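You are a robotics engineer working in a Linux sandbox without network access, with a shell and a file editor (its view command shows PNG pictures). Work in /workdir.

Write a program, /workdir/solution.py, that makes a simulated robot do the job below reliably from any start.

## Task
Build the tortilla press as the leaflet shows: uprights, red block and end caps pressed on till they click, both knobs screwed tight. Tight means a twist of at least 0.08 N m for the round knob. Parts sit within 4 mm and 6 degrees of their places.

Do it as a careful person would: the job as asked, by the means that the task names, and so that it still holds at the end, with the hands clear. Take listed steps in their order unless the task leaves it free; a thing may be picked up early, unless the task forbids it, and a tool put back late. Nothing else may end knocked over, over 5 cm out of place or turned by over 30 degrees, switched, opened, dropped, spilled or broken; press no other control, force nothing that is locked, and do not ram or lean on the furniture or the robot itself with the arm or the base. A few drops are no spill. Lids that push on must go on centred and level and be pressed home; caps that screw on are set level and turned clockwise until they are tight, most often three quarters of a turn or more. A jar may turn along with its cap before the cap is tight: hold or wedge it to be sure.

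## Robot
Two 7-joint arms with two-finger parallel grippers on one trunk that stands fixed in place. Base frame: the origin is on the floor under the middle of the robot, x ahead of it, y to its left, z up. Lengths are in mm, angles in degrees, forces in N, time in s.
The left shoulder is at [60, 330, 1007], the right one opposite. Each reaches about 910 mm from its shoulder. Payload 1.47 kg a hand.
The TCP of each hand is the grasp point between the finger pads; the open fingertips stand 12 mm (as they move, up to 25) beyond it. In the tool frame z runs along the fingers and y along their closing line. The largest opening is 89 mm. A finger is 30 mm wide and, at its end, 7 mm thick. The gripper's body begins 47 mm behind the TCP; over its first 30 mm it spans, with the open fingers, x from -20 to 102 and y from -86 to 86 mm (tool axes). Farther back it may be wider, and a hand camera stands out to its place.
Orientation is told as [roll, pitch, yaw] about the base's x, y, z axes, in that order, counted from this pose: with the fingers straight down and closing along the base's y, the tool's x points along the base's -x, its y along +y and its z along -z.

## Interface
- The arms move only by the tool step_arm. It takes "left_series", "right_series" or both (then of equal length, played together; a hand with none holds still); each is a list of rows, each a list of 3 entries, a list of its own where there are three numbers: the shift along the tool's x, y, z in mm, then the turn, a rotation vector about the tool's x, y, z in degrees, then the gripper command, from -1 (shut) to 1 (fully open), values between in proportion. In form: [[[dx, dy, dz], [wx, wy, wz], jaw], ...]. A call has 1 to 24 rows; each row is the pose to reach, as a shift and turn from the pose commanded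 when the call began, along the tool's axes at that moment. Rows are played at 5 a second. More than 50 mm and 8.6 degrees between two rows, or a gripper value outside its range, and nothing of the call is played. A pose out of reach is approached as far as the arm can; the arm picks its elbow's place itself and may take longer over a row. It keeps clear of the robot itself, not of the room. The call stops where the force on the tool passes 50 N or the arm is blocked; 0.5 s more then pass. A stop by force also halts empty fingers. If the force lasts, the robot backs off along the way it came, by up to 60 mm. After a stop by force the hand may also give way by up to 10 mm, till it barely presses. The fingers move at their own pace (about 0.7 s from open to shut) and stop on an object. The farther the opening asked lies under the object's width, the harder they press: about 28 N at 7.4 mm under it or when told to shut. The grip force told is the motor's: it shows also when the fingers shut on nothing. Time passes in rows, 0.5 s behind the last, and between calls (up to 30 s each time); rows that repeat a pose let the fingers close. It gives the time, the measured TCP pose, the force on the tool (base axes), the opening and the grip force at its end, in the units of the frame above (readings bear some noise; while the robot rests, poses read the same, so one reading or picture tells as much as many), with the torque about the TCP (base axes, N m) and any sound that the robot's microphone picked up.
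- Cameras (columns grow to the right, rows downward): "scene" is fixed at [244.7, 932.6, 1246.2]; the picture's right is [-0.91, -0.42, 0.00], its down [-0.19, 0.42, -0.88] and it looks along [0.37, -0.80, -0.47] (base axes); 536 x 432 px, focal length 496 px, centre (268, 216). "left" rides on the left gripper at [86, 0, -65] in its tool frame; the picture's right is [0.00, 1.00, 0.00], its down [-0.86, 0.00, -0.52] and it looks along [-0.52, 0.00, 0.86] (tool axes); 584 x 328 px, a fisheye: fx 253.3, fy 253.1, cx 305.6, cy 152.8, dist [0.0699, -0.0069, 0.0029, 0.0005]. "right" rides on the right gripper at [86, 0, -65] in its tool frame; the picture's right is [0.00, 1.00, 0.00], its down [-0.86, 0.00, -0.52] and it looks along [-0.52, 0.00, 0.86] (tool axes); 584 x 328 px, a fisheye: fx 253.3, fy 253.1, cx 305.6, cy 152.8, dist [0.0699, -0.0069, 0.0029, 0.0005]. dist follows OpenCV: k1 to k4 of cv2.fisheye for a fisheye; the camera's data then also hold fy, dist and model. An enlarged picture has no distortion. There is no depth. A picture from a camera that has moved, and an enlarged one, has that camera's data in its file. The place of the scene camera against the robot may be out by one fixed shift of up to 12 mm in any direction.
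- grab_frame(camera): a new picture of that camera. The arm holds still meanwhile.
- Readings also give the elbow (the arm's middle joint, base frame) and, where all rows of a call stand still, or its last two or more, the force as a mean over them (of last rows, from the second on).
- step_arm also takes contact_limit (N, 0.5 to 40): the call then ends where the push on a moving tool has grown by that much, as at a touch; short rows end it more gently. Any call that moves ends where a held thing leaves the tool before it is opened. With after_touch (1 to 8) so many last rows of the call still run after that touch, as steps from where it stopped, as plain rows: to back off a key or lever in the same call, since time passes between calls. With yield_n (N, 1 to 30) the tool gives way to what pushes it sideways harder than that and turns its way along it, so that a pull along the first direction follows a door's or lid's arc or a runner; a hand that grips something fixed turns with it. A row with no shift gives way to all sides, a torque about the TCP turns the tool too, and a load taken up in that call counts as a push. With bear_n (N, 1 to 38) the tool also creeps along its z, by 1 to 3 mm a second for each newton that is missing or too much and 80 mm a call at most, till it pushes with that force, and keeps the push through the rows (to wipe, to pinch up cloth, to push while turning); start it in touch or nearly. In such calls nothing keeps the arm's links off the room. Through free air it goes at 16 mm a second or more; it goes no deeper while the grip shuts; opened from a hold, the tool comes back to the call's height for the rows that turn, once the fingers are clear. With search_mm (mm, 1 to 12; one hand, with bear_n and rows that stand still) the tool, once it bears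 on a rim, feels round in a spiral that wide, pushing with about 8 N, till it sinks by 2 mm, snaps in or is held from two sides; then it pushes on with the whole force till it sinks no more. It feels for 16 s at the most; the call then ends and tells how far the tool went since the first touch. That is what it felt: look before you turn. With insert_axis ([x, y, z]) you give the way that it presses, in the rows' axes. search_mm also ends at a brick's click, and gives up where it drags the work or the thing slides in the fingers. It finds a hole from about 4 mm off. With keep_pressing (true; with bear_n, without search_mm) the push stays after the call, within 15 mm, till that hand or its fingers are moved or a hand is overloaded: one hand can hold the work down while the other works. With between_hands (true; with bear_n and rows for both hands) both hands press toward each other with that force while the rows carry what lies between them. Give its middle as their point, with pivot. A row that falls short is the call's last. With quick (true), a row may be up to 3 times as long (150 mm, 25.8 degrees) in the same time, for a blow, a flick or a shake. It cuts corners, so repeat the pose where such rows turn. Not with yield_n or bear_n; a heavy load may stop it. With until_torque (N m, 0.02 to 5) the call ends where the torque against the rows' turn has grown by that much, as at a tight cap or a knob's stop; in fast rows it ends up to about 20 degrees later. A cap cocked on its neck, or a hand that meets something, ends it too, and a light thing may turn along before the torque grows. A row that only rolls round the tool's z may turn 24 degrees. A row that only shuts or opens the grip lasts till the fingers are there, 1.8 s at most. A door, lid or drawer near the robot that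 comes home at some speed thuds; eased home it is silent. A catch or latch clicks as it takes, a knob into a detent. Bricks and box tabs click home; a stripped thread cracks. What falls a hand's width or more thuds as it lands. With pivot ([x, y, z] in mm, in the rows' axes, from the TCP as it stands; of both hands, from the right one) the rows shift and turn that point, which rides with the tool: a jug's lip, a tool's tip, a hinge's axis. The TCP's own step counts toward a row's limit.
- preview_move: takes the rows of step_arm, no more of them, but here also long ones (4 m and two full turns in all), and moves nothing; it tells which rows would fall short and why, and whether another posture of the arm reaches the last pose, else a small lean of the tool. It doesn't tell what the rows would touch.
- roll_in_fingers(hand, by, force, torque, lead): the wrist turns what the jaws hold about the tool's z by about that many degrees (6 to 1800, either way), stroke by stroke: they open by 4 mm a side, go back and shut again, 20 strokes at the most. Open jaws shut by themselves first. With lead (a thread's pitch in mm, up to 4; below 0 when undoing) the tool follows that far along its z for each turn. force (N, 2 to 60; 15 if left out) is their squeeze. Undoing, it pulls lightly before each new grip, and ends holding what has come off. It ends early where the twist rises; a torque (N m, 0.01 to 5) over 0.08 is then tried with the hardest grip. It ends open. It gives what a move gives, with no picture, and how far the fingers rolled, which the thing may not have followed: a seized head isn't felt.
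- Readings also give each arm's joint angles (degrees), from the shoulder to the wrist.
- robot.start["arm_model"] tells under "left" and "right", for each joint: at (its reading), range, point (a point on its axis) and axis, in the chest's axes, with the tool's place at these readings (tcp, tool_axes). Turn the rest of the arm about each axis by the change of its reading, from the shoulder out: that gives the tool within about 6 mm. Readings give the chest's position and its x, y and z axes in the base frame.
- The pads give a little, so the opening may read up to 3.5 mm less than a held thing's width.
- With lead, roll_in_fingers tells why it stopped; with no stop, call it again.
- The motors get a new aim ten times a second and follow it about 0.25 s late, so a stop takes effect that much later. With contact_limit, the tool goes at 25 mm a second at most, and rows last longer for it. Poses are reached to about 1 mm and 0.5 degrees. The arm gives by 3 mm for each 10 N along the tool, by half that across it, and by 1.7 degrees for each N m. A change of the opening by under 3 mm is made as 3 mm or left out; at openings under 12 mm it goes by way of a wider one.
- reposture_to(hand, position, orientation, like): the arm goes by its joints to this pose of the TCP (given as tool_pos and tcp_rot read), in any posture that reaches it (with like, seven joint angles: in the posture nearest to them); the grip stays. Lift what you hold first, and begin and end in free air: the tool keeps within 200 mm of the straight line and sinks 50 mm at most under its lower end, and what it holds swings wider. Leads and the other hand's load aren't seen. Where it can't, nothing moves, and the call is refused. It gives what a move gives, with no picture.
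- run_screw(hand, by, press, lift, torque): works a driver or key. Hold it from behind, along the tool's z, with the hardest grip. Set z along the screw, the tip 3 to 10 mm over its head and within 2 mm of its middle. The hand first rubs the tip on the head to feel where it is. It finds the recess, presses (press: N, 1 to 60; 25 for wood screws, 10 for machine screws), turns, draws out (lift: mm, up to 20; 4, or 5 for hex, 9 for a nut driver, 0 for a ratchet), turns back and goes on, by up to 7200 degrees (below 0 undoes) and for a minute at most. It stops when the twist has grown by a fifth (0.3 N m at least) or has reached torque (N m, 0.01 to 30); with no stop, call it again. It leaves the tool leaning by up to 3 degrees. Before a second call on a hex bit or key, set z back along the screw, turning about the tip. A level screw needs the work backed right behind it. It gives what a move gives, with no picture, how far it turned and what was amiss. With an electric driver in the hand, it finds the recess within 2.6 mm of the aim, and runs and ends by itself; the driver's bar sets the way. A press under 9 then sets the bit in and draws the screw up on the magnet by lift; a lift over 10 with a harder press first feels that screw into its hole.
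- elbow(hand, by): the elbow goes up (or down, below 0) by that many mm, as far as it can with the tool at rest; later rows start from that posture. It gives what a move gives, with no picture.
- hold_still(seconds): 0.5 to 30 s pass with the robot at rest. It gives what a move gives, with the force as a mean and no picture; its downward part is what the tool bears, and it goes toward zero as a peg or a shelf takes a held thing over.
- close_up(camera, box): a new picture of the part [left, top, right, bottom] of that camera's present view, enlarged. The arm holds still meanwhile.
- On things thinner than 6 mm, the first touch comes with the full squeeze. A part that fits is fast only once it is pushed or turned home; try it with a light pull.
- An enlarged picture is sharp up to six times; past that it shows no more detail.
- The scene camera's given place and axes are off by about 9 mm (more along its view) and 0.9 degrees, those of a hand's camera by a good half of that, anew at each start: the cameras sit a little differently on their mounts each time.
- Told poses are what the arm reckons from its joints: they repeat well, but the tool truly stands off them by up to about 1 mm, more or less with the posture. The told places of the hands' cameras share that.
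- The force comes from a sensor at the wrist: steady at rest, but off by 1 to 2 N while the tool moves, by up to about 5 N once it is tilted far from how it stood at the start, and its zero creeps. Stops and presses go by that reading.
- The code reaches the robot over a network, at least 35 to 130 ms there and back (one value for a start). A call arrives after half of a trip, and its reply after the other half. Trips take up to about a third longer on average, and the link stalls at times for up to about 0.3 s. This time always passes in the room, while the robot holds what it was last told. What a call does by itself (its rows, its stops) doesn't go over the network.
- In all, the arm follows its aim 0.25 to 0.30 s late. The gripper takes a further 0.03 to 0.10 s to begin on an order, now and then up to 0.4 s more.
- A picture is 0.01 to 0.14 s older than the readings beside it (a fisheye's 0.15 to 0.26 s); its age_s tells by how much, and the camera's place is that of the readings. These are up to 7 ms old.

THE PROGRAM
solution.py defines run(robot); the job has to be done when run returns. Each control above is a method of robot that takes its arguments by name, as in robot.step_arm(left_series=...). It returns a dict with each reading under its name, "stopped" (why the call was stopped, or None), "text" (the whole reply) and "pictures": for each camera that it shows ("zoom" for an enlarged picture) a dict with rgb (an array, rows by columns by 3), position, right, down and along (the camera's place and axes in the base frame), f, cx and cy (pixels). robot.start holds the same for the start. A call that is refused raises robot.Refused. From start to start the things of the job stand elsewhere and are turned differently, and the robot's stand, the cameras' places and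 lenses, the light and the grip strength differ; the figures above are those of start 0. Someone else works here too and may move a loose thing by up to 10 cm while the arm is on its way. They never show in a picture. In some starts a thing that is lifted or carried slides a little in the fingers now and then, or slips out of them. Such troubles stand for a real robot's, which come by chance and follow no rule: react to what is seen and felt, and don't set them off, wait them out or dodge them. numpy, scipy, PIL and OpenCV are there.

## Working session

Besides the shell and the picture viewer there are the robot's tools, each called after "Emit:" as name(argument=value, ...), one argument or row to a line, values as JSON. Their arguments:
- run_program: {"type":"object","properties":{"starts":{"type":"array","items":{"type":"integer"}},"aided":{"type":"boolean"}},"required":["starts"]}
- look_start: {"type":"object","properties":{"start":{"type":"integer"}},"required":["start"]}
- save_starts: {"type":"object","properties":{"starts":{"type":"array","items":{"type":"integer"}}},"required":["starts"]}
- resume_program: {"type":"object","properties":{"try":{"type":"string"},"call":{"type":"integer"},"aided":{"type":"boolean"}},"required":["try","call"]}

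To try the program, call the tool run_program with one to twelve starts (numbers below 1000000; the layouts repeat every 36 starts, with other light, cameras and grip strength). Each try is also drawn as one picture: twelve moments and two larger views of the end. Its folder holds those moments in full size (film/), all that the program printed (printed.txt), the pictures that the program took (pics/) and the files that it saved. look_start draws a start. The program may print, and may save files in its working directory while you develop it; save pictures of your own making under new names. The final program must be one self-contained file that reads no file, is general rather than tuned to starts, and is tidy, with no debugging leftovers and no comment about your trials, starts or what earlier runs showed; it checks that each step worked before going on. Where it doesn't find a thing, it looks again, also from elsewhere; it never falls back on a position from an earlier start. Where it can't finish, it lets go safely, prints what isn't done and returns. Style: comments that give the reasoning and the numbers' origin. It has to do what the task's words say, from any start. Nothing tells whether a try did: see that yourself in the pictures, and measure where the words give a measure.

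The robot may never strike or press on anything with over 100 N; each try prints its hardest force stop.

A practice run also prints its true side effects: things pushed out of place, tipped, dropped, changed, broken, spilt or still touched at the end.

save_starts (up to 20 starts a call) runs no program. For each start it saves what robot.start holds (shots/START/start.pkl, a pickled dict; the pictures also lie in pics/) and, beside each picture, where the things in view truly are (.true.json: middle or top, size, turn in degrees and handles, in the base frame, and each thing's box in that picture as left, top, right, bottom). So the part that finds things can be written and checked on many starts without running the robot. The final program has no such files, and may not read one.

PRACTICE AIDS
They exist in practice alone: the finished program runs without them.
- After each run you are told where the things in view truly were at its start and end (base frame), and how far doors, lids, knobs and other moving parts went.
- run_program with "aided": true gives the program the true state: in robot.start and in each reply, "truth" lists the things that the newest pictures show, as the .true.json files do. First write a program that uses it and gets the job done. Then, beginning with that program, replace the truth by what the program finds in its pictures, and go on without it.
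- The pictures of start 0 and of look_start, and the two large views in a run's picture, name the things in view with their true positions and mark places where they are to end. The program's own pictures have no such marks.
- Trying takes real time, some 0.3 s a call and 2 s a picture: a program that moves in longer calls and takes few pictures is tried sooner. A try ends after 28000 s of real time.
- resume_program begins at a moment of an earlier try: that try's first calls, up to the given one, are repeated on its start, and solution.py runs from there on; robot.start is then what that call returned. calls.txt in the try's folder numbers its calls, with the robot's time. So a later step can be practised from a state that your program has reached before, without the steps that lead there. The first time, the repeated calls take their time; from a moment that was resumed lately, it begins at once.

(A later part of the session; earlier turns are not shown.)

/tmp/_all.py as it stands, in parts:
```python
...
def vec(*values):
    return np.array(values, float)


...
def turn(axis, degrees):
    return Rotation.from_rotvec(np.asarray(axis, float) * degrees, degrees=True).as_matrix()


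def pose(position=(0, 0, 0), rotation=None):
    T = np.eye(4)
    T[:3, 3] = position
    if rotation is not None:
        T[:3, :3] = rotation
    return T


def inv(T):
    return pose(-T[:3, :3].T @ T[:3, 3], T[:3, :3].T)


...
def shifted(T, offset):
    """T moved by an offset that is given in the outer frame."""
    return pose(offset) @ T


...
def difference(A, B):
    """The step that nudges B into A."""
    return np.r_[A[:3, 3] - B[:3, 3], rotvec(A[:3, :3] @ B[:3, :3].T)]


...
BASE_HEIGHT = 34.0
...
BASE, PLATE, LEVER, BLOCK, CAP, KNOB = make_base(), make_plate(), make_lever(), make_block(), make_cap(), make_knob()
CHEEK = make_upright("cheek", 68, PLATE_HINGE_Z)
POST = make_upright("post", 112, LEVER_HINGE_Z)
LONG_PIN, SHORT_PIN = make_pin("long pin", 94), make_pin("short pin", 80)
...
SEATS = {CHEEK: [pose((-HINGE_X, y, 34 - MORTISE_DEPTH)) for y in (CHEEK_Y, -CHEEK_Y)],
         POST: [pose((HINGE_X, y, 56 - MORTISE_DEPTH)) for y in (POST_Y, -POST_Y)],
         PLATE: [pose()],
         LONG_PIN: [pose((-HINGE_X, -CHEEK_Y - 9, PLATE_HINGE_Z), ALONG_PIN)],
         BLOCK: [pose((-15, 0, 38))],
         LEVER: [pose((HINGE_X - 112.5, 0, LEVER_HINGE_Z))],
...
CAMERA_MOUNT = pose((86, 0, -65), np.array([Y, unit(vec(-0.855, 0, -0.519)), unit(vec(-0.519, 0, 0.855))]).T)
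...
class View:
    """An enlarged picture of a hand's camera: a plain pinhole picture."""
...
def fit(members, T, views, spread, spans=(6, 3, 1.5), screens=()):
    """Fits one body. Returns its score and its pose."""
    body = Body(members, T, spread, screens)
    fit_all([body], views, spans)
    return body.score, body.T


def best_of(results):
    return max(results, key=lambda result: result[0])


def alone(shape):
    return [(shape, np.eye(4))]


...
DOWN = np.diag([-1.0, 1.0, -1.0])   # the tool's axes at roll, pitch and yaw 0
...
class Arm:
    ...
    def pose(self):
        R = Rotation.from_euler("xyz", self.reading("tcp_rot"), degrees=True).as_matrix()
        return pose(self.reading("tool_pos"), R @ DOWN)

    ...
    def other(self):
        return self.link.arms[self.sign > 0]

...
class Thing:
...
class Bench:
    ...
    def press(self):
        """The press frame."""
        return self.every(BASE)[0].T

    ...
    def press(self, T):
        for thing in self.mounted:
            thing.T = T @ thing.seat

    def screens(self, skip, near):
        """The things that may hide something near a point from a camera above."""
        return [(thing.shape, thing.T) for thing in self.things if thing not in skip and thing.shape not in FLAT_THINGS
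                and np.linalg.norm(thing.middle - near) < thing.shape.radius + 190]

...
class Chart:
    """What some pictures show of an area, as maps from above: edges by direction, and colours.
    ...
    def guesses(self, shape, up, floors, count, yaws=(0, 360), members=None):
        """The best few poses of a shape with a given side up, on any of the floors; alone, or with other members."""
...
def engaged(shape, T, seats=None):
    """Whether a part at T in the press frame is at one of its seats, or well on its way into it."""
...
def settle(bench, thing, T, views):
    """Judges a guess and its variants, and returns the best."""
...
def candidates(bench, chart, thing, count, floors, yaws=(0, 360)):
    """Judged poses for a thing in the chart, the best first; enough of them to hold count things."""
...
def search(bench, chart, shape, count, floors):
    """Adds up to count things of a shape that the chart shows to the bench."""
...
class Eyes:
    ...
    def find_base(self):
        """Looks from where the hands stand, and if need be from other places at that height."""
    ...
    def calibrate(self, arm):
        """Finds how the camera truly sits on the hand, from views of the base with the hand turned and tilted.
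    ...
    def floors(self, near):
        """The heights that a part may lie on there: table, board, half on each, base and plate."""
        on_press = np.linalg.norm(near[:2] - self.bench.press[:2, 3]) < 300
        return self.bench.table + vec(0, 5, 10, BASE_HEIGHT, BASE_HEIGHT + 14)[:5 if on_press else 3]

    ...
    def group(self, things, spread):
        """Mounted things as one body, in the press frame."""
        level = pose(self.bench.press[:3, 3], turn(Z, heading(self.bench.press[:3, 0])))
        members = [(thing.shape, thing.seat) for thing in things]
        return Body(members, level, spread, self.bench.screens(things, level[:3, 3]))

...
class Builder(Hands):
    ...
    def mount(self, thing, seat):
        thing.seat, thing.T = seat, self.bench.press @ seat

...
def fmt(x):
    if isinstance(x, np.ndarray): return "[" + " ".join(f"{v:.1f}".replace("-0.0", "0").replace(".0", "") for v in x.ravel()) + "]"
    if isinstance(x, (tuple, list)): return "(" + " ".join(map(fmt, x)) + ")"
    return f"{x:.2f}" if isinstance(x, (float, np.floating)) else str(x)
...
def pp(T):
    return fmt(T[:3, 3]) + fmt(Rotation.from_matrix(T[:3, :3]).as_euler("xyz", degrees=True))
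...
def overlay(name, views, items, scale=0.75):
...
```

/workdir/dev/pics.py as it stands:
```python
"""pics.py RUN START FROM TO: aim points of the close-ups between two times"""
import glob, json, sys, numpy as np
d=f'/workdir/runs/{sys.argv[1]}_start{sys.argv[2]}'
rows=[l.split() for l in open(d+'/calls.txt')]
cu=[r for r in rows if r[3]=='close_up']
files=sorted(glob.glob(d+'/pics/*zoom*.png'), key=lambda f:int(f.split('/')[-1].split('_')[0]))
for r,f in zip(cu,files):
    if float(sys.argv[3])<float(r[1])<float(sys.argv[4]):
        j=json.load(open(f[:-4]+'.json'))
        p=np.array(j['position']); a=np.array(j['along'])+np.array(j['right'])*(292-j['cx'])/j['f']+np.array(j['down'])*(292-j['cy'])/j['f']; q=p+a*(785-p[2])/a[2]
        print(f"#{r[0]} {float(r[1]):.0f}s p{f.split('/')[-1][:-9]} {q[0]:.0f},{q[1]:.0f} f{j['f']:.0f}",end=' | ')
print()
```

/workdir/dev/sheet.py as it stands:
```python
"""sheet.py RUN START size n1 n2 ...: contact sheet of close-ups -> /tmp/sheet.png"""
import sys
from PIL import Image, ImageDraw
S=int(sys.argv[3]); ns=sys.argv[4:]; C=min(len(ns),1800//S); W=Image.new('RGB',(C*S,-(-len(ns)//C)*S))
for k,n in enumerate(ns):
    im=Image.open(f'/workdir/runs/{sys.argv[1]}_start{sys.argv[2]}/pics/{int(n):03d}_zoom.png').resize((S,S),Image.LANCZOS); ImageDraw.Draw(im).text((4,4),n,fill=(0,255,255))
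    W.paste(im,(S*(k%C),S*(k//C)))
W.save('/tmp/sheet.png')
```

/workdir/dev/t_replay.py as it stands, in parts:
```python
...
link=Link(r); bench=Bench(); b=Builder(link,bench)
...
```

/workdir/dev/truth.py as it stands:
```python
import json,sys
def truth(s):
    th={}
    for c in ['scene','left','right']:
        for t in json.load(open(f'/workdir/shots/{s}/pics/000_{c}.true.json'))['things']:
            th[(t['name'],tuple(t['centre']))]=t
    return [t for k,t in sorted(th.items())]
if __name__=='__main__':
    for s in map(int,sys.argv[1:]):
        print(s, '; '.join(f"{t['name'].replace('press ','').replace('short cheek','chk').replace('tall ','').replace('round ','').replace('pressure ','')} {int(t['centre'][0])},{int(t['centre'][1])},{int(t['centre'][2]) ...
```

```bash
cd /workdir; cat dev/t_replay.py; cat dev/lib.py | head -60; sed -n 1262,1325p runs/040_start62/calls.txt | cut -c1-120; cat runs/040_start62/pics/1372_zoom.json
```

```text
"""t_replay.py RUN START: repeats look_round on the pictures that a run took (while its decisions stay the same)"""
exec(open('/workdir/dev/lib.py').read())
import json
d=f'/workdir/runs/{sys.argv[1]}_start{sys.argv[2]}'
files=iter(sorted(glob.glob(d+'/pics/*zoom*.png'), key=lambda f:int(f.split('/')[-1].split('_')[0])))
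class F: pass
r=F(); r.start=pickle.load(open('/workdir/shots/0/start.pkl','rb'))
link=Link(r); bench=Bench(); b=Builder(link,bench)
os.makedirs('/tmp/ov',exist_ok=True); os.chdir('/tmp/ov')
def nxt(arm=None):
    f=next(files); j=json.load(open(f[:-4]+'.json')); CALLS[0]=int(f.split('/')[-1].split('_')[0])
    told=pose(j['position'],Rotation.from_matrix(np.array([j['right'],j['down'],j['along']]).T).as_matrix()); T=told@inv(CAMERA_MOUNT)
    if arm is None: arm=link.arms[int(T[1,3]+300*(-T[1,2])<(b.centre[1]))] if b.want is None else b.want
    link.last=dict(link.last); link.last.update({arm.side+'_tool_pos':T[:3,3],arm.side+'_tcp_rot':Rotation.from_matrix(T[:3,:3]@DOWN).as_euler('xyz',degrees=True),
        arm.other.side+'_tool_pos':[300,arm.other.sign*900,1100]})
    return View(dict(j,rgb=cv2.imread(f)[...,::-1].copy()),arm)
Arm.look=lambda self,point,radius: nxt(self)
b.look_from=lambda arm,point,*a: nxt(arm)
def look_at(point,*a):
    v=nxt(link.arms[int(point[1]<b.centre[1])])
    if CALLS[0]>330: raise Enough()
    if np.linalg.norm(v.project(point)-v.size/2)>150: print('!! picture',CALLS[0],'is not of',point.round())
    return v
b.look_at=look_at
if __name__=='__main__':
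    try: b.look_round()
    except Enough: pass
    for t in bench.things: print(t.shape.name,fmt(t.middle),pp(t.T),t.sure)
    pickle.dump(0,open('/tmp/ov/done','wb'))
import sys, glob, pickle, time, os
os.environ.setdefault("OPENBLAS_NUM_THREADS", "1")
sys.path.insert(0, '/workdir/dev')
from truth import truth
_text = "".join(open(f).read() for f in sorted(glob.glob('/workdir/src/*.py'))) + open('/workdir/dev/debug.py').read()
open('/tmp/_all.py', 'w').write(_text)
exec(compile(_text, '/tmp/_all.py', 'exec'))
SURVEYS = {int(f.split('start')[1].split('/')[0]): f for f in sorted(glob.glob('/workdir/runs/*/survey.pkl'))}
def log(*a): print(" ".join(map(fmt, a)))
def offline(cp):
    """link and bench from a checkpoint file, with both hands far away"""
    import json
    global RESUME
    class F: pass
    r = F(); r.start = pickle.load(open('/workdir/shots/0/start.pkl', 'rb'))
    for s, y in (("left", 470), ("right", -470)): r.start[s + "_tool_pos"] = [300, y * 2, 1030]
    RESUME = (json.load(open(cp)), dict(lens={k: r.start['pictures']['left'][k] for k in ("f", "fy", "cx", "cy", "dist")}, arm_model=r.start['arm_model']))
    return start_up(r)
def run_views(folder, calls=None):
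    """{call: View} for the close-ups of a run, with the mounts of its last checkpoint"""
    import json
    cp = json.load(open(sorted(glob.glob(folder + '/cp_*.json'))[-1])); out = {}
    rows = [l.split() for l in open(folder + '/views.txt')]; files = sorted(glob.glob(folder + '/pics/*zoom*.png'))
    class A: pass
    for (call, side, opening), f in zip(rows, files):
        if calls is not None and int(call) not in calls: continue
        j = json.load(open(f[:-4] + '.json')); a = A(); st = cp['arms'][side == 'right']
        j = j.get('camera', j) if isinstance(j.get('camera'), dict) else j
        told = pose(j['position'], Rotation.from_matrix(np.array([j['right'], j['down'], j['along']]).T).as_matrix())
        a.side, a.mount_error, a.pose, a.opening, a.held, a.white = side, np.array(st[0]), told @ inv(CAMERA_MOUNT), float(opening), None, np.float32(st[5])
        a.other = A(); a.other.opening, a.other.pose = 88, pose((0, 0, 3000))
        out[int(call)] = View(dict(j, rgb=cv2.imread(f)[..., ::-1].copy()), a)
    return out
1262 1944.6 s step_arm
1263 1945.7 s hold_still
1264 1945.7 s close_up
1265 1945.8 s close_up
1266 1946.2 s preview_move
1267 1947.8 s step_arm
1268 1948.8 s hold_still
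1269 1948.9 s close_up
1270 1949.0 s close_up
1271 1949.4 s preview_move
1272 1952.8 s step_arm
1273 1953.9 s step_arm
1274 1955.1 s step_arm
1275 1956.4 s step_arm
1276 1957.4 s step_arm
1277 1967.1 s step_arm
1278 1968.1 s step_arm
1279 1969.3 s step_arm
1280 1969.5 s preview_move
1281 1971.9 s step_arm
1282 1972.9 s hold_still
1283 1973.0 s close_up
1284 1973.8 s step_arm
1285 1974.8 s hold_still
1286 1974.9 s close_up
1287 1975.1 s preview_move
1288 1976.1 s step_arm
1289 1981.1 s step_arm
1290 1982.7 s step_arm
1291 1983.7 s hold_still
1292 1983.8 s close_up
1293 1984.0 s preview_move
1294 1984.8 s step_arm
1295 1985.9 s hold_still
1296 1986.0 s close_up
1297 1986.1 s preview_move
1298 1991.1 s step_arm
1299 1992.4 s step_arm
1300 1993.4 s hold_still
1301 1993.5 s close_up
1302 1994.0 s preview_move
1303 1999.0 s step_arm
1304 2000.8 s step_arm
1305 2001.8 s hold_still
1306 2001.9 s close_up
1307 2002.1 s preview_move
1308 2005.0 s step_arm
1309 2006.1 s hold_still
1310 2006.2 s close_up
1311 2015.8 s preview_move
1312 2015.9 s preview_move
1313 2017.2 s step_arm
1314 2020.5 s reposture_to
1315 2020.5 s preview_move
1316 2022.3 s step_arm
1317 2023.4 s hold_still
1318 2023.4 s close_up
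1319 2023.5 s preview_move
1320 2025.5 s step_arm
1321 2026.6 s hold_still
1322 2026.6 s close_up
1323 2027.7 s step_arm
1324 2029.3 s step_arm
1325 2030.5 s step_arm
{"position": [420.6, -109.5, 915.3], "right": [-0.5002, 0.8659, -0.0067], "down": [0.4181, 0.2483, 0.8738], "along": [0.7583, 0.4343, -0.4862], "f": 689.3, "cx": 279.0, "cy": 592.6, "age_s": 0.212}
```

```bash
cd /workdir; cat src/f_bench.py; cat src/e_arm.py | sed -n 1,265p
```

```text
# ----------------------------------------------------------------------------
# The bench: what lies where, and how much room it leaves
# ----------------------------------------------------------------------------
FAR = 60.0      # room beyond this many mm is of no interest
FLAT_THINGS = (PLATE_BOARD, LEVER_BOARD, CLUTTER)


class Thing:
    def __init__(self, shape, T):
        self.shape, self.T = shape, T
        self.seat = None    # its pose in the press frame, once it is mounted
        self.sure = False   # whether it has been seen from near by to lie so

    @property
    def middle(self):
        return apply(self.T, self.shape.middle)


class Bench:
    def __init__(self):
        self.things, self.table = [], 0.0
        self.phantoms = []      # shapes and places that a near look did not bear out

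    def every(self, *shapes):
        return [thing for thing in self.things if thing.shape in shapes]

    def loose(self, shape):
        return [thing for thing in self.every(shape) if thing.seat is None]

    @property
    def mounted(self):
        return [thing for thing in self.things if thing.seat is not None]

    @property
    def frame(self):
        """The base and the uprights in it: they stand rigidly together, while the other parts have play."""
        return [thing for thing in self.mounted if thing.shape in (BASE, CHEEK, POST)]

    @property
    def press(self):
        """The press frame."""
        return self.every(BASE)[0].T

    @press.setter
    def press(self, T):
        for thing in self.mounted:
            thing.T = T @ thing.seat

    def screens(self, skip, near):
        """The things that may hide something near a point from a camera above."""
        return [(thing.shape, thing.T) for thing in self.things if thing not in skip and thing.shape not in FLAT_THINGS
                and np.linalg.norm(thing.middle - near) < thing.shape.radius + 190]

    def room(self, points, skip=(), table=True):
        """How far each point is from the nearest thing."""
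        flat = points.reshape(-1, 3)
        room = flat[:, 2] - self.table if table else np.full(len(flat), 2 * FAR)
        for thing in self.things:
            if thing not in skip:
                corners = apply(thing.T, thing.shape.corners)
                near = np.flatnonzero(((flat > corners.min(0) - 2 * FAR) & (flat < corners.max(0) + 2 * FAR)).all(1))
                room[near] = np.minimum(room[near], thing.shape.distance(apply(inv(thing.T), flat[near])))
        return room.reshape(points.shape[:-1])

    def hand_room(self, arm, tools, opening, skip=()):
        """The least room round the hand and its wrist, for a stack of tool poses. The other hand counts if at work."""
        centres, radii = arm.balls(tools, opening)
        room = self.room(centres, skip)
        if arm.other.busy:
            room = np.minimum(room, arm.other.distance(centres))
        return np.minimum((room - radii).min(1), FAR)

    def path_room(self, arm, poses):
        """The least room round the hand and what it holds, along a path that is to be played now."""
        centres, radii = arm.swept(poses)
        return (np.minimum(self.room(centres, [arm.held]), arm.other.distance(centres)) - radii).min()

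    def dismiss(self, thing):
        """Forgets a thing that must have been a misreading, and keeps it from being found again at once."""
        self.things.remove(thing)
        self.phantoms.append((thing.shape, thing.middle))


def landing(bench, A, B):
    """From A to B; among the things, the last 50 mm at 50 mm a second. A stop by force comes 0.27 s after 50 N,
    and at that speed the push has not grown to 100 N by then."""
    if B[2, 3] > bench.table + 200:
        return line_poses(A, B, 45)
    near = nudged(B, difference(A, B) * 50 / max(gap(A, B)[0], 50))
    return line_poses(A, near, 45)[int(gap(A, near)[0] < 1):] + line_poses(near, B, 10)


def ways(bench, arm, T):
    """Free paths to T: near by, straight there; else up, across and down, as low as leaves 25 mm of room,
    with the hand twisting the short way round or the long one."""
    start = arm.pose
    distance, turning = gap(T, start)
    straight = line_poses(start, T, 15, 5)
    ends = min(bench.path_room(arm, [start]), bench.path_room(arm, [T]))
    if distance < 160 and turning < 30 and bench.path_room(arm, straight) > min(ends - 1, 20):
        yield landing(bench, start, T)
    (twist, swing), (last_twist, last_swing) = twist_and_swing(start[:3, :3]), twist_and_swing(T[:3, :3])
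    short = wrap(last_twist - twist)
    # A far move stays 130 mm up, over things that may have been moved or missed.
    lowest = max(start[2, 3], T[2, 3], bench.table + 130 * (distance > 200))
    for by in sorted((short, short - 360 * np.sign(short)), key=lambda by: (abs(arm.roll - by) > 190, abs(by))):
        count = int(max(distance / 40, np.hypot(by, np.linalg.norm(last_swing - swing)) / 7.5) + 1)
        level = [pose(start[:3, 3] + s * (T - start)[:3, 3],
                      hand_rotation(twist + s * by, swing + s * (last_swing - swing)))
                 for s in np.linspace(0, 1, count + 1)]
        for height in lowest + np.arange(0, 330, 30):
            across = [arm.within_reach(shifted(P, (height - P[2, 3]) * Z)) for P in level]
            if bench.path_room(arm, across) > 25:
                yield line_poses(start, across[0], 45)[:-1] + across + landing(bench, across[-1], T)
                break


def play(bench, arm, poses):
    """Follows a path. Empty fingers may still be round what they let go, so they stay as they are till clear."""
    asked, first = arm.asked_opening, 0
    if not arm.held and abs(asked - arm.opening) > 3:
        room = [bench.hand_room(arm, np.array([arm.pose] + poses), opening)
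                for opening in np.linspace(arm.opening, asked, 5)]
        first = np.argmax(np.min(room, 0) > 12)
    for opening, part in ((arm.opening, poses[:first]), (asked, poses[max(first - 1, 0):])):
        arm.asked_opening = opening
        stopped = arm.follow(part)
        if stopped:
            raise Trouble(f"the {arm.side} hand was stopped on its way: {stopped}")


def raised(bench, arm, T):
    """T, well above everything."""
    return arm.within_reach(shifted(T, max(bench.table + 240 - T[2, 3], 0) * Z))


def rise(bench, arm):
    """Lifts the tool well above everything. With a joint at the end of its range the arm cannot go straight up;
    then the hand turns or leans on the next 20 mm, whichever way frees that joint."""
    play(bench, arm, line_poses(arm.pose, raised(bench, arm, arm.pose), 45))
    for by, axis, sign in itertools.product((20, 45, 70), (Z, Y, X), (1, -1)):
        start = arm.pose
        if raised(bench, arm, start)[2, 3] < start[2, 3] + 25:
            return
        turned = shifted(start, 20 * Z) @ pose(rotation=turn(axis, sign * by))
        path = line_poses(start, turned, 45) + line_poses(turned, raised(bench, arm, turned), 45)
        room = min(bench.path_room(arm, [start]) - 1, 10)
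        log("  rise", arm.side, by, axis, sign, pp(start), arm.reading("joint angles"), room, bench.path_room(arm, path))  # DEBUG
        if bench.path_room(arm, path) > room and arm.passes(path) and arm.reaches(path):
            play(bench, arm, path)


def unwind(bench, arm, T):
    """Takes the arm by its joints to an easy posture over T. The tool may then sink by 50 mm and stray sideways,
    so this is done well above everything; and in steps, if it would stray too far."""
    log("unwind", arm.side, arm.reading("joint angles"), bool(arm.held))  # DEBUG
    easy = arm.angles_for(T)
    if easy is None or not arm.passes([raised(bench, arm, arm.pose), raised(bench, arm, T), T]):
        raise Trouble(f"the {arm.side} arm cannot get to its place")
    rise(bench, arm)
    first = arm.reading("joint angles")
    if not arm.reposture(raised(bench, arm, T), easy):
        for angles in np.linspace(first, easy, int(np.abs(easy - first).max() / 45) + 2)[1:]:
            step = raised(bench, arm, arm.tool_at(angles))
            if bench.path_room(arm, [step]) > 40:
                arm.reposture(step, angles)


def travel(bench, arm, T, then=None):
    """Takes the tool to T, in a posture that also lets it go on to a further pose, with some turn to spare."""
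    further = [] if then is None else [then @ pose(rotation=turn(Z, spare)) for spare in (0, 5, -5)]
    for unwound in (False, True):
        if unwound:
            unwind(bench, arm, T)
        elif arm.contorted and not arm.held and gap(T, arm.pose)[0] > 160:
            continue
        for poses in ways(bench, arm, T):
            if not arm.passes(poses): log("travel: other arm in the way", arm.side)  # DEBUG
            if arm.passes(poses) and arm.reaches(poses + further):
                play(bench, arm, poses)
                if max(gap(arm.pose, T)) < 6 and not (further and arm.contorted and not arm.held and not unwound):
                    return
                log("travel: short", gap(arm.pose, T), arm.reading("joint angles"))  # DEBUG
                break
    raise Trouble(f"the {arm.side} hand finds no way to its place")


def park(bench, arm):
    """Takes a hand out to its own side, clear of the other arm's work; with a part, low and over the table."""
    ahead, up = (bench.press[0, 3], 200) if arm.held else (360, 290)
    place = vec(ahead, arm.sign * 470, bench.table + up)
    if np.linalg.norm(arm.pose[:3, 3] - place) > 30:
        options = np.array([pose(place, hand_rotation(twist)) for twist in range(0, 360, 10)])
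        travel(bench, arm, options[np.argmin(np.abs(arm.posture(options)[1] - np.clip(arm.roll, -110, 110)))])


# ----------------------------------------------------------------------------
# The arms
# ----------------------------------------------------------------------------
DOWN = np.diag([-1.0, 1.0, -1.0])   # the tool's axes at roll, pitch and yaw 0
UPPER_ARM, FOREARM = 297.7, 351.2   # these four lengths are those of robot.start["arm_model"]
WRIST_BACK, WRIST_ASIDE = 247.0, 76.0
WRIST_RADIUS = 52.0
MARGIN = 12.0   # kept round the bulky parts of the hand, which are modelled roughly


class Trouble(Exception):
    """A step did not work out."""


def hand_rotation(twist, swing=(0, 0, 0)):
    """The fingers down and turned by twist about the vertical, then swung by a level rotation vector."""
    return turn(swing, 1) @ turn(Z, twist) @ DOWN


def twist_and_swing(R):
    swing = aligning(-Z, R[:, 2])
    return heading(swing.T @ R @ DOWN @ X), rotvec(swing)


class Arm:
    def __init__(self, link, side):
        self.link, self.side = link, side
        self.sign = 1 if side == "left" else -1
        start = link.robot.start
        self.model = start["arm_model"][side]
        self.chest = pose(start["chest position"], np.array(start["chest axes"]).T)
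        self.shoulder = apply(self.chest, self.model["point"][0])
        self.lens = {key: start["pictures"][side][key] for key in ("f", "fy", "cx", "cy", "dist")}
        self.picture_size = start["pictures"][side]["rgb"].shape[1::-1]
        self.mount_error = np.eye(4)
        self.white = np.float32([1.07, 1.02, 0.91])     # warm daylight, until the disc has been seen
        self.asked_opening = FULL_OPENING
        self.held, self.in_hand, self.width = None, None, 0.0   # a Thing, its pose in the tool frame, the opening
        self.taken_from = None
        self.busy = False

    def reading(self, name):
        return np.array(self.link.last[f"{self.side}_{name}"], float)

    @property
    def pose(self):
        R = Rotation.from_euler("xyz", self.reading("tcp_rot"), degrees=True).as_matrix()
        return pose(self.reading("tool_pos"), R @ DOWN)

    @property
    def opening(self):
        return float(self.reading("opening"))

    @property
    def force(self):
        return self.reading("contact_force")

    @property
    def roll(self):
        return -self.sign * self.reading("joint angles")[6]

    @property
    def other(self):
        return self.link.arms[self.sign > 0]

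    def distance(self, points):
        """About how far each point is from this hand, its forearm and what it holds; they are taken as balls."""
        hand = [(0, 0, -25, 30), (0, 0, -110, 60), (0, 0, -170, 48), (0, 0, -220, 48), (0, 0, -270, 48),
                (90, 0, -72, 24), (55, 0, -100, 20)]
        half = self.opening / 2
        finger = [(half + 3, tip_reach(self.opening) - 18, 24), (half + 22, -55, 26), (30, -55, 38)]
        hand = np.array(hand + [(0, side * y, z, radius) for y, z, radius in finger for side in (-1, 1)], float)
        wrist = apply(self.links(self.reading("joint angles"))[5], self.model["point"][5])
        centres = np.r_[apply(self.pose, hand[:, :3]), np.linspace(wrist, self.reading("elbow"), 7)]
        radii = np.r_[hand[:, 3], np.full(7, WRIST_RADIUS)]
        distances = [np.linalg.norm(points - centre, axis=-1) - radius for centre, radius in zip(centres, radii)]
        if self.held:
            distances.append(self.held.shape.distance(apply(inv(self.held.T), points)))
        return np.min(distances, 0)

    def balls(self, tools, opening):
        """The hand and its wrist as balls, for a stack of tool poses: the centres, and the radii with their margins."""
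        balls = hand_balls(opening)
        centres = np.concatenate([apply_each(tools, balls[:, :3]), self.posture(tools)[2][:, None]], 1)
        return centres, np.r_[balls[:, 3] + MARGIN * balls[:, 4], WRIST_RADIUS + MARGIN]

    def swept(self, poses):
        """The same along a path, with the outline of what the hand holds."""
        tools = np.array(poses)
        centres, radii = self.balls(tools, max(self.opening, self.asked_opening))
        if self.held:
            outline = apply(self.in_hand, np.r_[self.held.shape.corners, self.held.shape.samples[::3, :3]])
            centres = np.concatenate([centres, apply_each(tools, outline)], 1)
            radii = np.r_[radii, np.zeros(len(outline))]
        return centres, radii

    def passes(self, poses):
        """Whether a path keeps off the other arm, or at least comes no nearer to it."""
        path = [self.pose] + [P for A, B in itertools.pairwise([self.pose, *poses]) for P in line_poses(A, B, 15)]
        centres, radii = self.swept(path)
        room = (self.other.distance(centres) - radii).min(1)
        return room.min() > min(room[0] - 1, -3)    # both hands are modelled some mm too large

    def posture(self, tools):
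        """For a stack of tool poses: the share of the arm's length needed, the last joint's angle
        (about the tool's z, 0 with the camera away from the shoulder) and the wrist's place."""
        z, hub = tools[..., :3, 2], tools[..., :3, 3] - WRIST_BACK * tools[..., :3, 2]
        out = hub - self.shoulder
        ahead = unit(np.cross(z, np.cross(Z, out)))
        wrist = hub - WRIST_ASIDE * ahead
        stretch = np.linalg.norm(wrist - self.shoulder, axis=-1) / (UPPER_ARM + FOREARM)
        x = tools[..., :3, 0]
        return stretch, np.degrees(np.arctan2((np.cross(ahead, x) * z).sum(-1), (ahead * x).sum(-1))), wrist

    def links(self, angles):
        """How each link stands at these joint angles, against the model."""
        model = self.model
        turns = turn(unit(np.array(model["axis"])), (angles - model["at"])[:, None])
        joints = [pose(point - R @ point, R) for point, R in zip(np.array(model["point"]), turns)]
        return list(itertools.accumulate(joints, np.matmul, initial=self.chest))

    def tool_at(self, angles):
        """The tool's pose at these joint angles, to about 6 mm."""
        return self.links(angles)[-1] @ pose(self.model["tcp"], np.array(self.model["tool_axes"]).T)

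    def angles_for(self, T):
        """Joint angles that reach T with the elbow up and all joints well inside their ranges, or None."""
        low, high = np.array(self.model["range"]).T
        easy = vec(-self.sign * heading(T[:3, 3] - self.shoulder), 10, 0, 100, 0, 70, 0)
        weights = 1 / vec(600, 900, 400, 3000, 1000, 1500, 3000)

        def misfit(angles):
            tight = np.maximum(np.maximum(low + 25 - angles, angles - high + 25), 0)
            return np.r_[difference(self.tool_at(angles), T) * (0.1, 0.1, 0.1, 0.5, 0.5, 0.5),
                         (angles - easy) * weights, tight / 60]

        fits = [least_squares(misfit, easy + (0, 0, 0, 0, 0, bend, roll), bounds=(low + 3, high - 3), max_nfev=40)
                for bend in (0, -90) for roll in (-120, 0, 120)]
        best = min(fits, key=lambda result: result.cost)
        return best.x if np.abs(best.fun[:6]).max() < 0.5 else None

    def within_reach(self, T):
        """T, drawn level toward the shoulder if it needs over 95 % of the arm's length."""
        while self.posture(T)[0] > 0.95:
            T = shifted(T, 4 * unit((self.shoulder - self.posture(T)[2]) * (1, 1, 0.3)))
        return T

    def rows(self, poses):
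        local = [inv(self.pose) @ T for T in poses]
        jaw = float(np.clip(2 * self.asked_opening / FULL_OPENING - 1, -1, 1))
        return [[T[:3, 3].tolist(), rotvec(T[:3, :3]).tolist(), jaw] for T in local]

    def follow(self, poses, **options):
        """Plays poses, one a row, and tells why the arm stopped short, if it did."""
        for k in range(0, len(poses), 22):
            chunk = list(poses[k:k + 22])
            # The arm ends a little off its aim; a row more keeps the first step of a call legal.
            chunk = line_poses(self.pose, chunk[0], 49, 8.4) + chunk[1:]
            if len(chunk) > 24:
                return "it fell short"
            stopped = self.link.call("step_arm", **{self.side + "_series": self.rows(chunk)}, **options)["stopped"]
            self.check_hold()
            if stopped:
                return stopped
        return None

    def move(self, T, step=45, **options):
        return self.follow(line_poses(self.pose, T, step), **options)

    def shift(self, offset, step=45, **options):
        return self.move(shifted(self.pose, offset), step, **options)

    def stay(self, count=1, **options):
        return self.link.call("step_arm", **{self.side + "_series": self.rows([self.pose] * count)}, **options)

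    def grip(self, opening):
        self.asked_opening = opening
        self.stay()

    def check_hold(self):
        """Held parts are 18 mm wide at least, and the fingers shut as soon as one is gone."""
        if self.held and self.opening < self.width - 4:
            thing, self.held = self.held, None
            thing.sure = False
            raise Trouble(f"the {thing.shape.name} slipped out of the fingers")

    def reaches(self, poses):
        """Whether the arm, from its present posture, can follow these poses."""
        kept = [poses[k] for k in np.unique(np.linspace(0, len(poses) - 1, 24).round().astype(int))]
        return "fall short" not in self.link.call("preview_move", **{self.side + "_series": self.rows(kept)})["text"]

    @property
    def contorted(self):
        """The arm picks its elbow's place as it goes, and in time winds its joints against each other."""
        angles = np.abs(self.reading("joint angles"))
        return angles[0] > 125 or angles[2] > 100 or angles[4] > 135 or self.reading("elbow")[2] < self.shoulder[2]

    @property
    def pinned(self):
        """Whether the last joint is at an end of its range, which are at 175 degrees."""
        return abs(self.roll) > 170

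    def reposture(self, T, angles):
        """Goes to T by the joints, in the posture nearest to the angles; tells whether there was a way."""
        orientation = Rotation.from_matrix(T[:3, :3] @ DOWN).as_euler("xyz", degrees=True).tolist()
        try:
            self.link.call("reposture_to", hand=self.side, position=T[:3, 3].tolist(), orientation=orientation,
                           like=angles.tolist())
        except Trouble:
            return False
        self.check_hold()
        return True

    def look(self, point, radius):
        """An enlarged picture of so many mm around a point."""
        if self.link.moved:     # a picture is up to 0.26 s old, and the arm settles for some tenths more
            self.link.call("hold_still", seconds=0.5)
        q = apply(inv(self.pose @ CAMERA_MOUNT @ self.mount_error), point)
        x, y = q[:2] / max(q[2], 30)
        half = float(np.clip(radius * np.linalg.norm(q) / max(q[2], 30) ** 2, 0.2, 0.9))
        # The picture comes square, as wide as the box, so a flat box can reach past the fisheye's top.
        lens = self.lens
        K = np.array([[lens["f"], 0, lens["cx"]], [0, lens["fy"], lens["cy"]], [0, 0, 1]])
        ends = cv2.fisheye.distortPoints(np.array([[[x - half, y], [x + half, y]]]), K, vec(*lens["dist"]))[0]
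        width, height = self.picture_size
        left = int(np.clip(ends[0, 0], 0, width - 60))
        right = int(np.clip(ends[1, 0], left + 60, width))
        row = int(np.clip(ends[:, 1].mean(), 8, height - 8))
        reply = self.link.call("close_up", camera=self.side, box=[left, row - 8, right, row + 8])
        return View(reply["pictures"]["zoom"], self)


def line_poses(A, B, step, degrees=8.0):
    """Even steps from A to B, without A."""
    way = difference(B, A)
    count = int(max(1, np.ceil(np.linalg.norm(way[:3]) / step), np.ceil(np.linalg.norm(way[3:]) / degrees)))
    return [nudged(A, way * k / count) for k in range(1, count + 1)]


class Link:
    """Makes the calls and keeps the newest readings."""

    def __init__(self, robot):
        self.robot, self.last, self.moved = robot, robot.start, False
        self.clicks = 0
        self.arms = [Arm(self, "left"), Arm(self, "right")]

    def call(self, name, **arguments):
        try:
            reply = getattr(self.robot, name)(**arguments)
        except self.robot.Refused as refusal:
            log("REFUSED", name, refusal)  # DEBUG
            raise Trouble(f"{name} was refused: {refusal}") from refusal
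        if "left_tool_pos" in reply:
            self.last = reply
            for arm in self.arms:
                if arm.held:
                    arm.held.T = arm.pose @ arm.in_hand
        if name != "preview_move":
            self.moved = name not in ("hold_still", "close_up")
        self.clicks += any(line.startswith("heard") and "snap" in line for line in reply["text"].splitlines())
        trace_call(self, name, arguments, reply)  # DEBUG
        return reply
```

```bash
cd /workdir; cat > dev/t_k62.py <<'EOF'
import sys; sys.argv=['x','040','62']
__name__='m'
exec(open('/workdir/dev/t_replay.py').read())
pk='/tmp/k62.pkl'
if not os.path.exists(pk):
    b.find_base()
    left,right=(b.calibrate(a) for a in b.arms)
    pickle.dump(([ (a.mount_error,a.white) for a in b.arms], left, right),open(pk,'wb'))
ms,left,right=pickle.load(open(pk,'rb'))
for a,(m,w) in zip(b.arms,ms): a.mount_error,a.white=m,w
bench.things.clear()
base=Thing(BASE,left); base.seat=np.eye(4); bench.things.append(base); bench.table=left[2,3]-BASE_HEIGHT
for s in (CHEEK,POST,PLATE,LONG_PIN,BLOCK,LEVER,SHORT_PIN,CAP):
    for seat in SEATS[s]:
        t=Thing(s,None); b.mount(t,seat); bench.things.append(t)
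def view(n,side,opening=88.8):
    arm=b.arms[side]
    f=f'{d}/pics/{n}_zoom.png'; j=json.load(open(f[:-4]+'.json'))
    told=pose(j['position'],Rotation.from_matrix(np.array([j['right'],j['down'],j['along']]).T).as_matrix()); T=told@inv(CAMERA_MOUNT)
    link.last=dict(link.last); link.last.update({arm.side+'_tool_pos':T[:3,3],arm.side+'_opening':opening,arm.side+'_tcp_rot':Rotation.from_matrix(T[:3,:3]@DOWN).as_euler('xyz',degrees=True),arm.other.side+'_tool_pos':[300,arm.other.sign*900,1100]})
    return View(dict(j,rgb=cv2.imread(f)[...,::-1].copy()),arm)
EOF
cat > /tmp/a.py <<'EOF'
exec(open('/workdir/dev/t_k62.py').read())
print(pp(left))
for n in (1349,1352,1358,1362,1367,1372,1376,1384,1388):
    v=view(n,0); print(n,pp(v.tool),fmt(v.camera[:3,3]))
EOF
timeout 550 python3 /tmp/a.py 2>&1 | tail -15
```

```text
calibrate left [596.1 15.2 774.1][0 0 -117.2] 0.88 (-2.25 -0.07 3.21 0.09 0.06 -0.25)
calibrate right [596.2 14.3 774.3][-0.1 0 -117.2] 0.89 (-0.93 -4.25 -6.10 -0.25 -0.00 -0.10)
[596.1 15.2 774.1][0 0 -117.2]
1349 [506.1 -61 879.6][-179.9 -0.1 -0.2] [590.3 -59.1 942]
1352 [505.8 -60.5 860.4][179.8 0.1 0.3] [590.3 -57.6 922.5]
1358 [498.4 -32.7 960.2][179.7 -0.3 -164.8] [417.9 -57.2 1022.9]
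1362 [509.4 -20.3 986.9][-179.8 -0.2 -164.9] [428.6 -44.2 1049.4]
1367 [613.2 -6.9 973.7][179.8 -14.9 0.1] [678.7 -4.3 1055.6]
1372 [513.2 -56.1 901.4][-179.6 29.6 -149.8] [424.1 -110.1 913.7]
1376 [515.8 -67.8 900.7][179.6 29.7 165] [414.5 -43.4 912.9]
1384 [394.6 384.1 897.8][-177.7 -0.5 -0.2] [478.4 383.6 960.8]
1388 [454.7 385.4 813.1][-177.7 -0.6 0.3] [538.4 385.6 876.3]
```

```bash
cd /workdir; cat > /tmp/a.py <<'EOF'
exec(open('/workdir/dev/t_k62.py').read())
members=[(t.shape,t.seat) for t in bench.mounted]
res=[]
for sides in ((0,0,0),(1,1,1),(0,0,1),(1,1,0)):
    V=[view(n,s) for n,s in zip((1358,1362,1367),sides)]
    if not res:
        chart=Chart(V,vec(300,-250,0),vec(850,250,0),bench.table+20)
        G=chart.guesses(BASE,Z,[bench.table],4,(-190,-60),members)
    r=best_of(fit(members,T,V,(5,5,1,0.2,0.2,3),(8,4,2)) for _,T in G); res.append(r); print(sides,r[0],pp(r[1]))
bench.press=best_of(res)[1]; pickle.dump(bench.press,open('/tmp/k62p.pkl','wb'))
stud=SEATS[KNOB][0]
for side in (0,1):
    V=[view(n,side) for n in (1372,1376)]
    th=Thing(KNOB,bench.press@shifted(stud,6*Z)); bench.things.append(th)
    middle=th.middle; reach=KNOB.radius+30
    chart=Chart(V,middle-reach,middle+reach,middle[2])
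    rs=[settle(bench,th,th.T,V)]+candidates(bench,chart,th,1,b.floors(middle))
    for q,T in rs[:3]: print(side,round(q,2),pp(inv(bench.press@stud)@T),engaged(KNOB,inv(bench.press)@T,[stud]))
    overlay('/tmp/k62_%d.jpg'%side,V,[(KNOB,best_of(rs)[1])],0.6)
    W=[view(n,side,39) for n in (1349,1352)]
    up=pose((bench.press@stud)[:3,3]+3*Z)
    for sc in ((),bench.screens([th],th.middle)):
        s,T=fit(alone(KNOB),up,W,(2,2,3,0.3,0.3,0.1),(6,3,1.5),sc); print(' screw',round(s,2),fmt(difference(T,up)))
    bench.things.remove(th)
EOF
timeout 550 python3 /tmp/a.py 2>&1 | tail -25
```

```text
(0, 0, 0) 0.21822466673771476 [486.6 -94.8 773.6][-0.1 0.2 -91]
(1, 1, 1) 0.21868698800178024 [485.2 -94.5 774.1][-0.1 0.3 -91.9]
(0, 0, 1) 0.2109233178230942 [486.3 -95.1 774.9][0 0.1 -91.2]
(1, 1, 0) 0.2223501427009726 [485.5 -94.5 773.5][-0.2 0.3 -91.8]
search knob ((0.36 -1.01) (0.36 -0.99) (0.35 -1.06) (0.35 -0.45) (0.34 -1.05) (0.34 -0.21) (0.33 -1.03) (0.33 -1.06))
0 0.0 [0 0 6][0 0 0] True
0 -0.21 [-28.2 32.3 6.6][-2.4 -5.3 107.4] False
0 -0.45 [-32.7 2.9 -4.4][71.8 -0.4 -175.4] False
 screw 0.0 [0 0 0 0 0 0]
 screw 0.0 [0 0 0 0 0 0]
search knob ((0.42 -0.12) (0.36 -0.13) (0.35 -1.02) (0.35 -1.03) (0.34 -1.02) (0.34 0.00) (0.34 -0.31) (0.33 -1.04))
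1 0.0 [0 0 6][0 0 0] True
1 0.0 [-15 26.4 -13.3][-0.3 -0.1 91.8] False
1 -0.12 [-49.3 16.3 28.3][179.1 -5.4 -79.1] False
 screw 0.0 [0 0 0 0 0 0]
 screw 0.0 [0 0 0 0 0 0]
```

```bash
cd /workdir; python3 - <<'EOF'
s=open('/tmp/a.py').read()
s=s.replace("G=chart.guesses(BASE,Z,[bench.table],4,(-190,-60),members)","G=[(0,pose(vec(505,-60,774)-turn(Z,y)@vec(45,-53,0),turn(Z,y))) for y in range(-110,-70,3)]")
open('/tmp/a.py','w').write(s)
EOF
timeout 550 python3 /tmp/a.py 2>&1 | tail -25
```

```text
(0, 0, 0) 0.5529693931572282 [556.6 -17 773.3][0 0.1 -90.6]
(1, 1, 1) 0.3402397348151579 [555 -13.6 775.8][-0.3 -0.1 -88.7]
(0, 0, 1) 0.4877969818315203 [555.7 -16.6 774.1][0.3 0.2 -90.2]
(1, 1, 0) 0.36143169298605154 [554.7 -13.8 776.3][-0.3 -0.3 -88.8]
search knob ((0.75 0.83) (0.71 0.17) (0.64 -0.83) (0.61 0.47) (0.60 0.84) (0.59 0.30) (0.58 0.40) (0.56 0.50))
0 0.51 [-3 0.2 7.1][2.1 6.4 3.1] True
0 0.84 [-2.5 -6.2 10.5][44.2 -0.7 161.6] False
0 0.83 [-2.5 -6.1 10.5][4.8 43.9 77.9] False
 screw 0.27 [-3.6 -2.3 -11 0 -0.1 0]
 screw 0.57 [-3.2 -2.8 -12.4 -0.1 -0.1 0]
search knob ((0.74 0.24) (0.68 -0.83) (0.67 0.50) (0.62 0.50) (0.60 0.15) (0.59 -0.04) (0.57 0.34) (0.57 -0.00))
1 0.6 [-5.1 -11.8 5.2][-51.1 13.5 -6.6] False
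1 0.5 [-2.6 -4.2 1.8][4 7 93] True
1 0.5 [8.4 14.6 13.2][63.8 -26.7 -0.9] False
 screw 0.23 [-1.1 -1.5 1.8 0 0 0]
 screw 0.2 [-1.2 -1.4 -1.1 0 0 0]
```

View /tmp/k62_0.jpg

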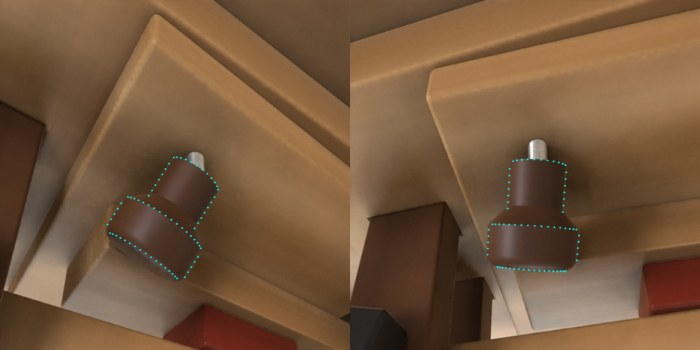

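```bash
cd /workdir; python3 dev/pics.py 040 62 0 99999 | tr '|' '\n' | awk '{p=$3; sub("p","",p); if (p+0>1470 && p+0<1530) print}' | tr '\n' '|'; echo; sed -n 1410,1450p runs/040_start62/calls.txt | awk '{printf "%s:%s:%s  ", $1,$2,$4}'; python3 dev/sheet.py 040 62 440 1329 1330 1334 1335 1498 1499 1521 1525
```

```text
 #1404 2145s p1471 540,-8 f517 | #1412 2161s p1479 480,14 f1234 | #1413 2161s p1480 496,-64 f646 | #1417 2164s p1484 492,-31 f1458 | #1418 2164s p1485 497,-64 f939 | #1422 2166s p1489 492,-31 f1458 | #1423 2166s p1490 498,-64 f938 | #1431 2175s p1498 492,-32 f1458 | #1432 2175s p1499 497,-64 f865 | #1444 2190s p1512 486,-65 f1144 | #1447 2192s p1515 483,-65 f1016 | #1453 2200s p1521 548,-19 f493 | #1457 2202s p1525 574,-1 f519 |
1410:2159.8:step_arm  1411:2160.9:hold_still  1412:2160.9:close_up  1413:2161.0:close_up  1414:2161.3:preview_move  1415:2162.7:step_arm  1416:2163.7:hold_still  1417:2163.8:close_up  1418:2163.9:close_up  1419:2164.2:preview_move  1420:2164.9:step_arm  1421:2166.0:hold_still  1422:2166.1:close_up  1423:2166.1:close_up  1424:2166.4:preview_move  1425:2167.4:step_arm  1426:2168.9:step_arm  1427:2170.4:reposture_to  1428:2170.5:preview_move  1429:2173.5:step_arm  1430:2174.5:hold_still  1431:2174.6:close_up  1432:2174.7:close_up  1433:2174.9:preview_move  1434:2177.9:step_arm  1435:2179.5:step_arm  1436:2180.5:step_arm  1437:2181.7:step_arm  1438:2183.5:step_arm  1439:2184.4:step_arm  1440:2185.8:step_arm  1441:2186.0:preview_move  1442:2188.6:step_arm  1443:2189.6:hold_still  1444:2189.7:close_up  1445:2190.5:step_arm  1446:2191.5:hold_still  1447:2191.6:close_up  1448:2191.8:preview_move  1449:2192.7:step_arm  1450:2197.7:step_arm  
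```

View /tmp/sheet.png

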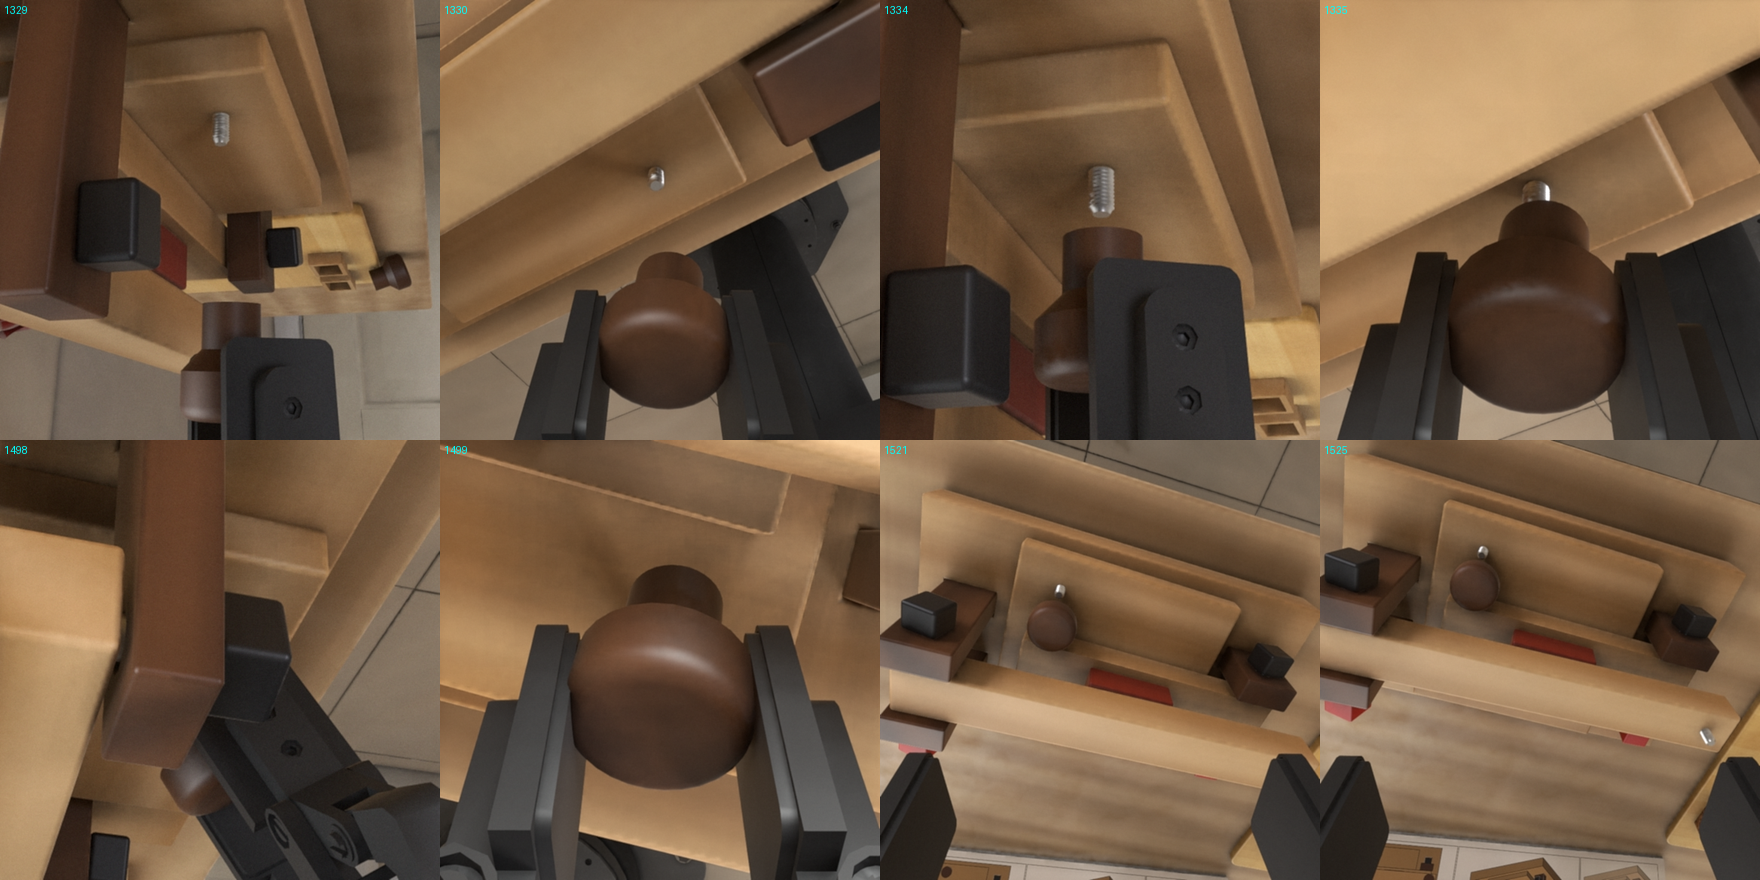

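```bash
cd /workdir; python3 - <<'EOF'
import glob,re
n=0
for f in sorted(glob.glob('runs/0[23][0-9]_start*/printed.txt')):
    L=open(f).read().splitlines(); cur=None; out=[]
    for i,l in enumerate(L):
        m=re.search(r'plan (\w+)',l)
        if m: cur=m.group(1)
        if cur=='knob' and ('feel in' in l): out.append(l.strip()[:170])
        if re.search(r'\s{2}knob [\d.]+ ',l): out.append(l.strip()[:90])
    if out: print(f.split('/')[1]); print('   '+'\n   '.join(out))
EOF
```

```text
(no output)
```

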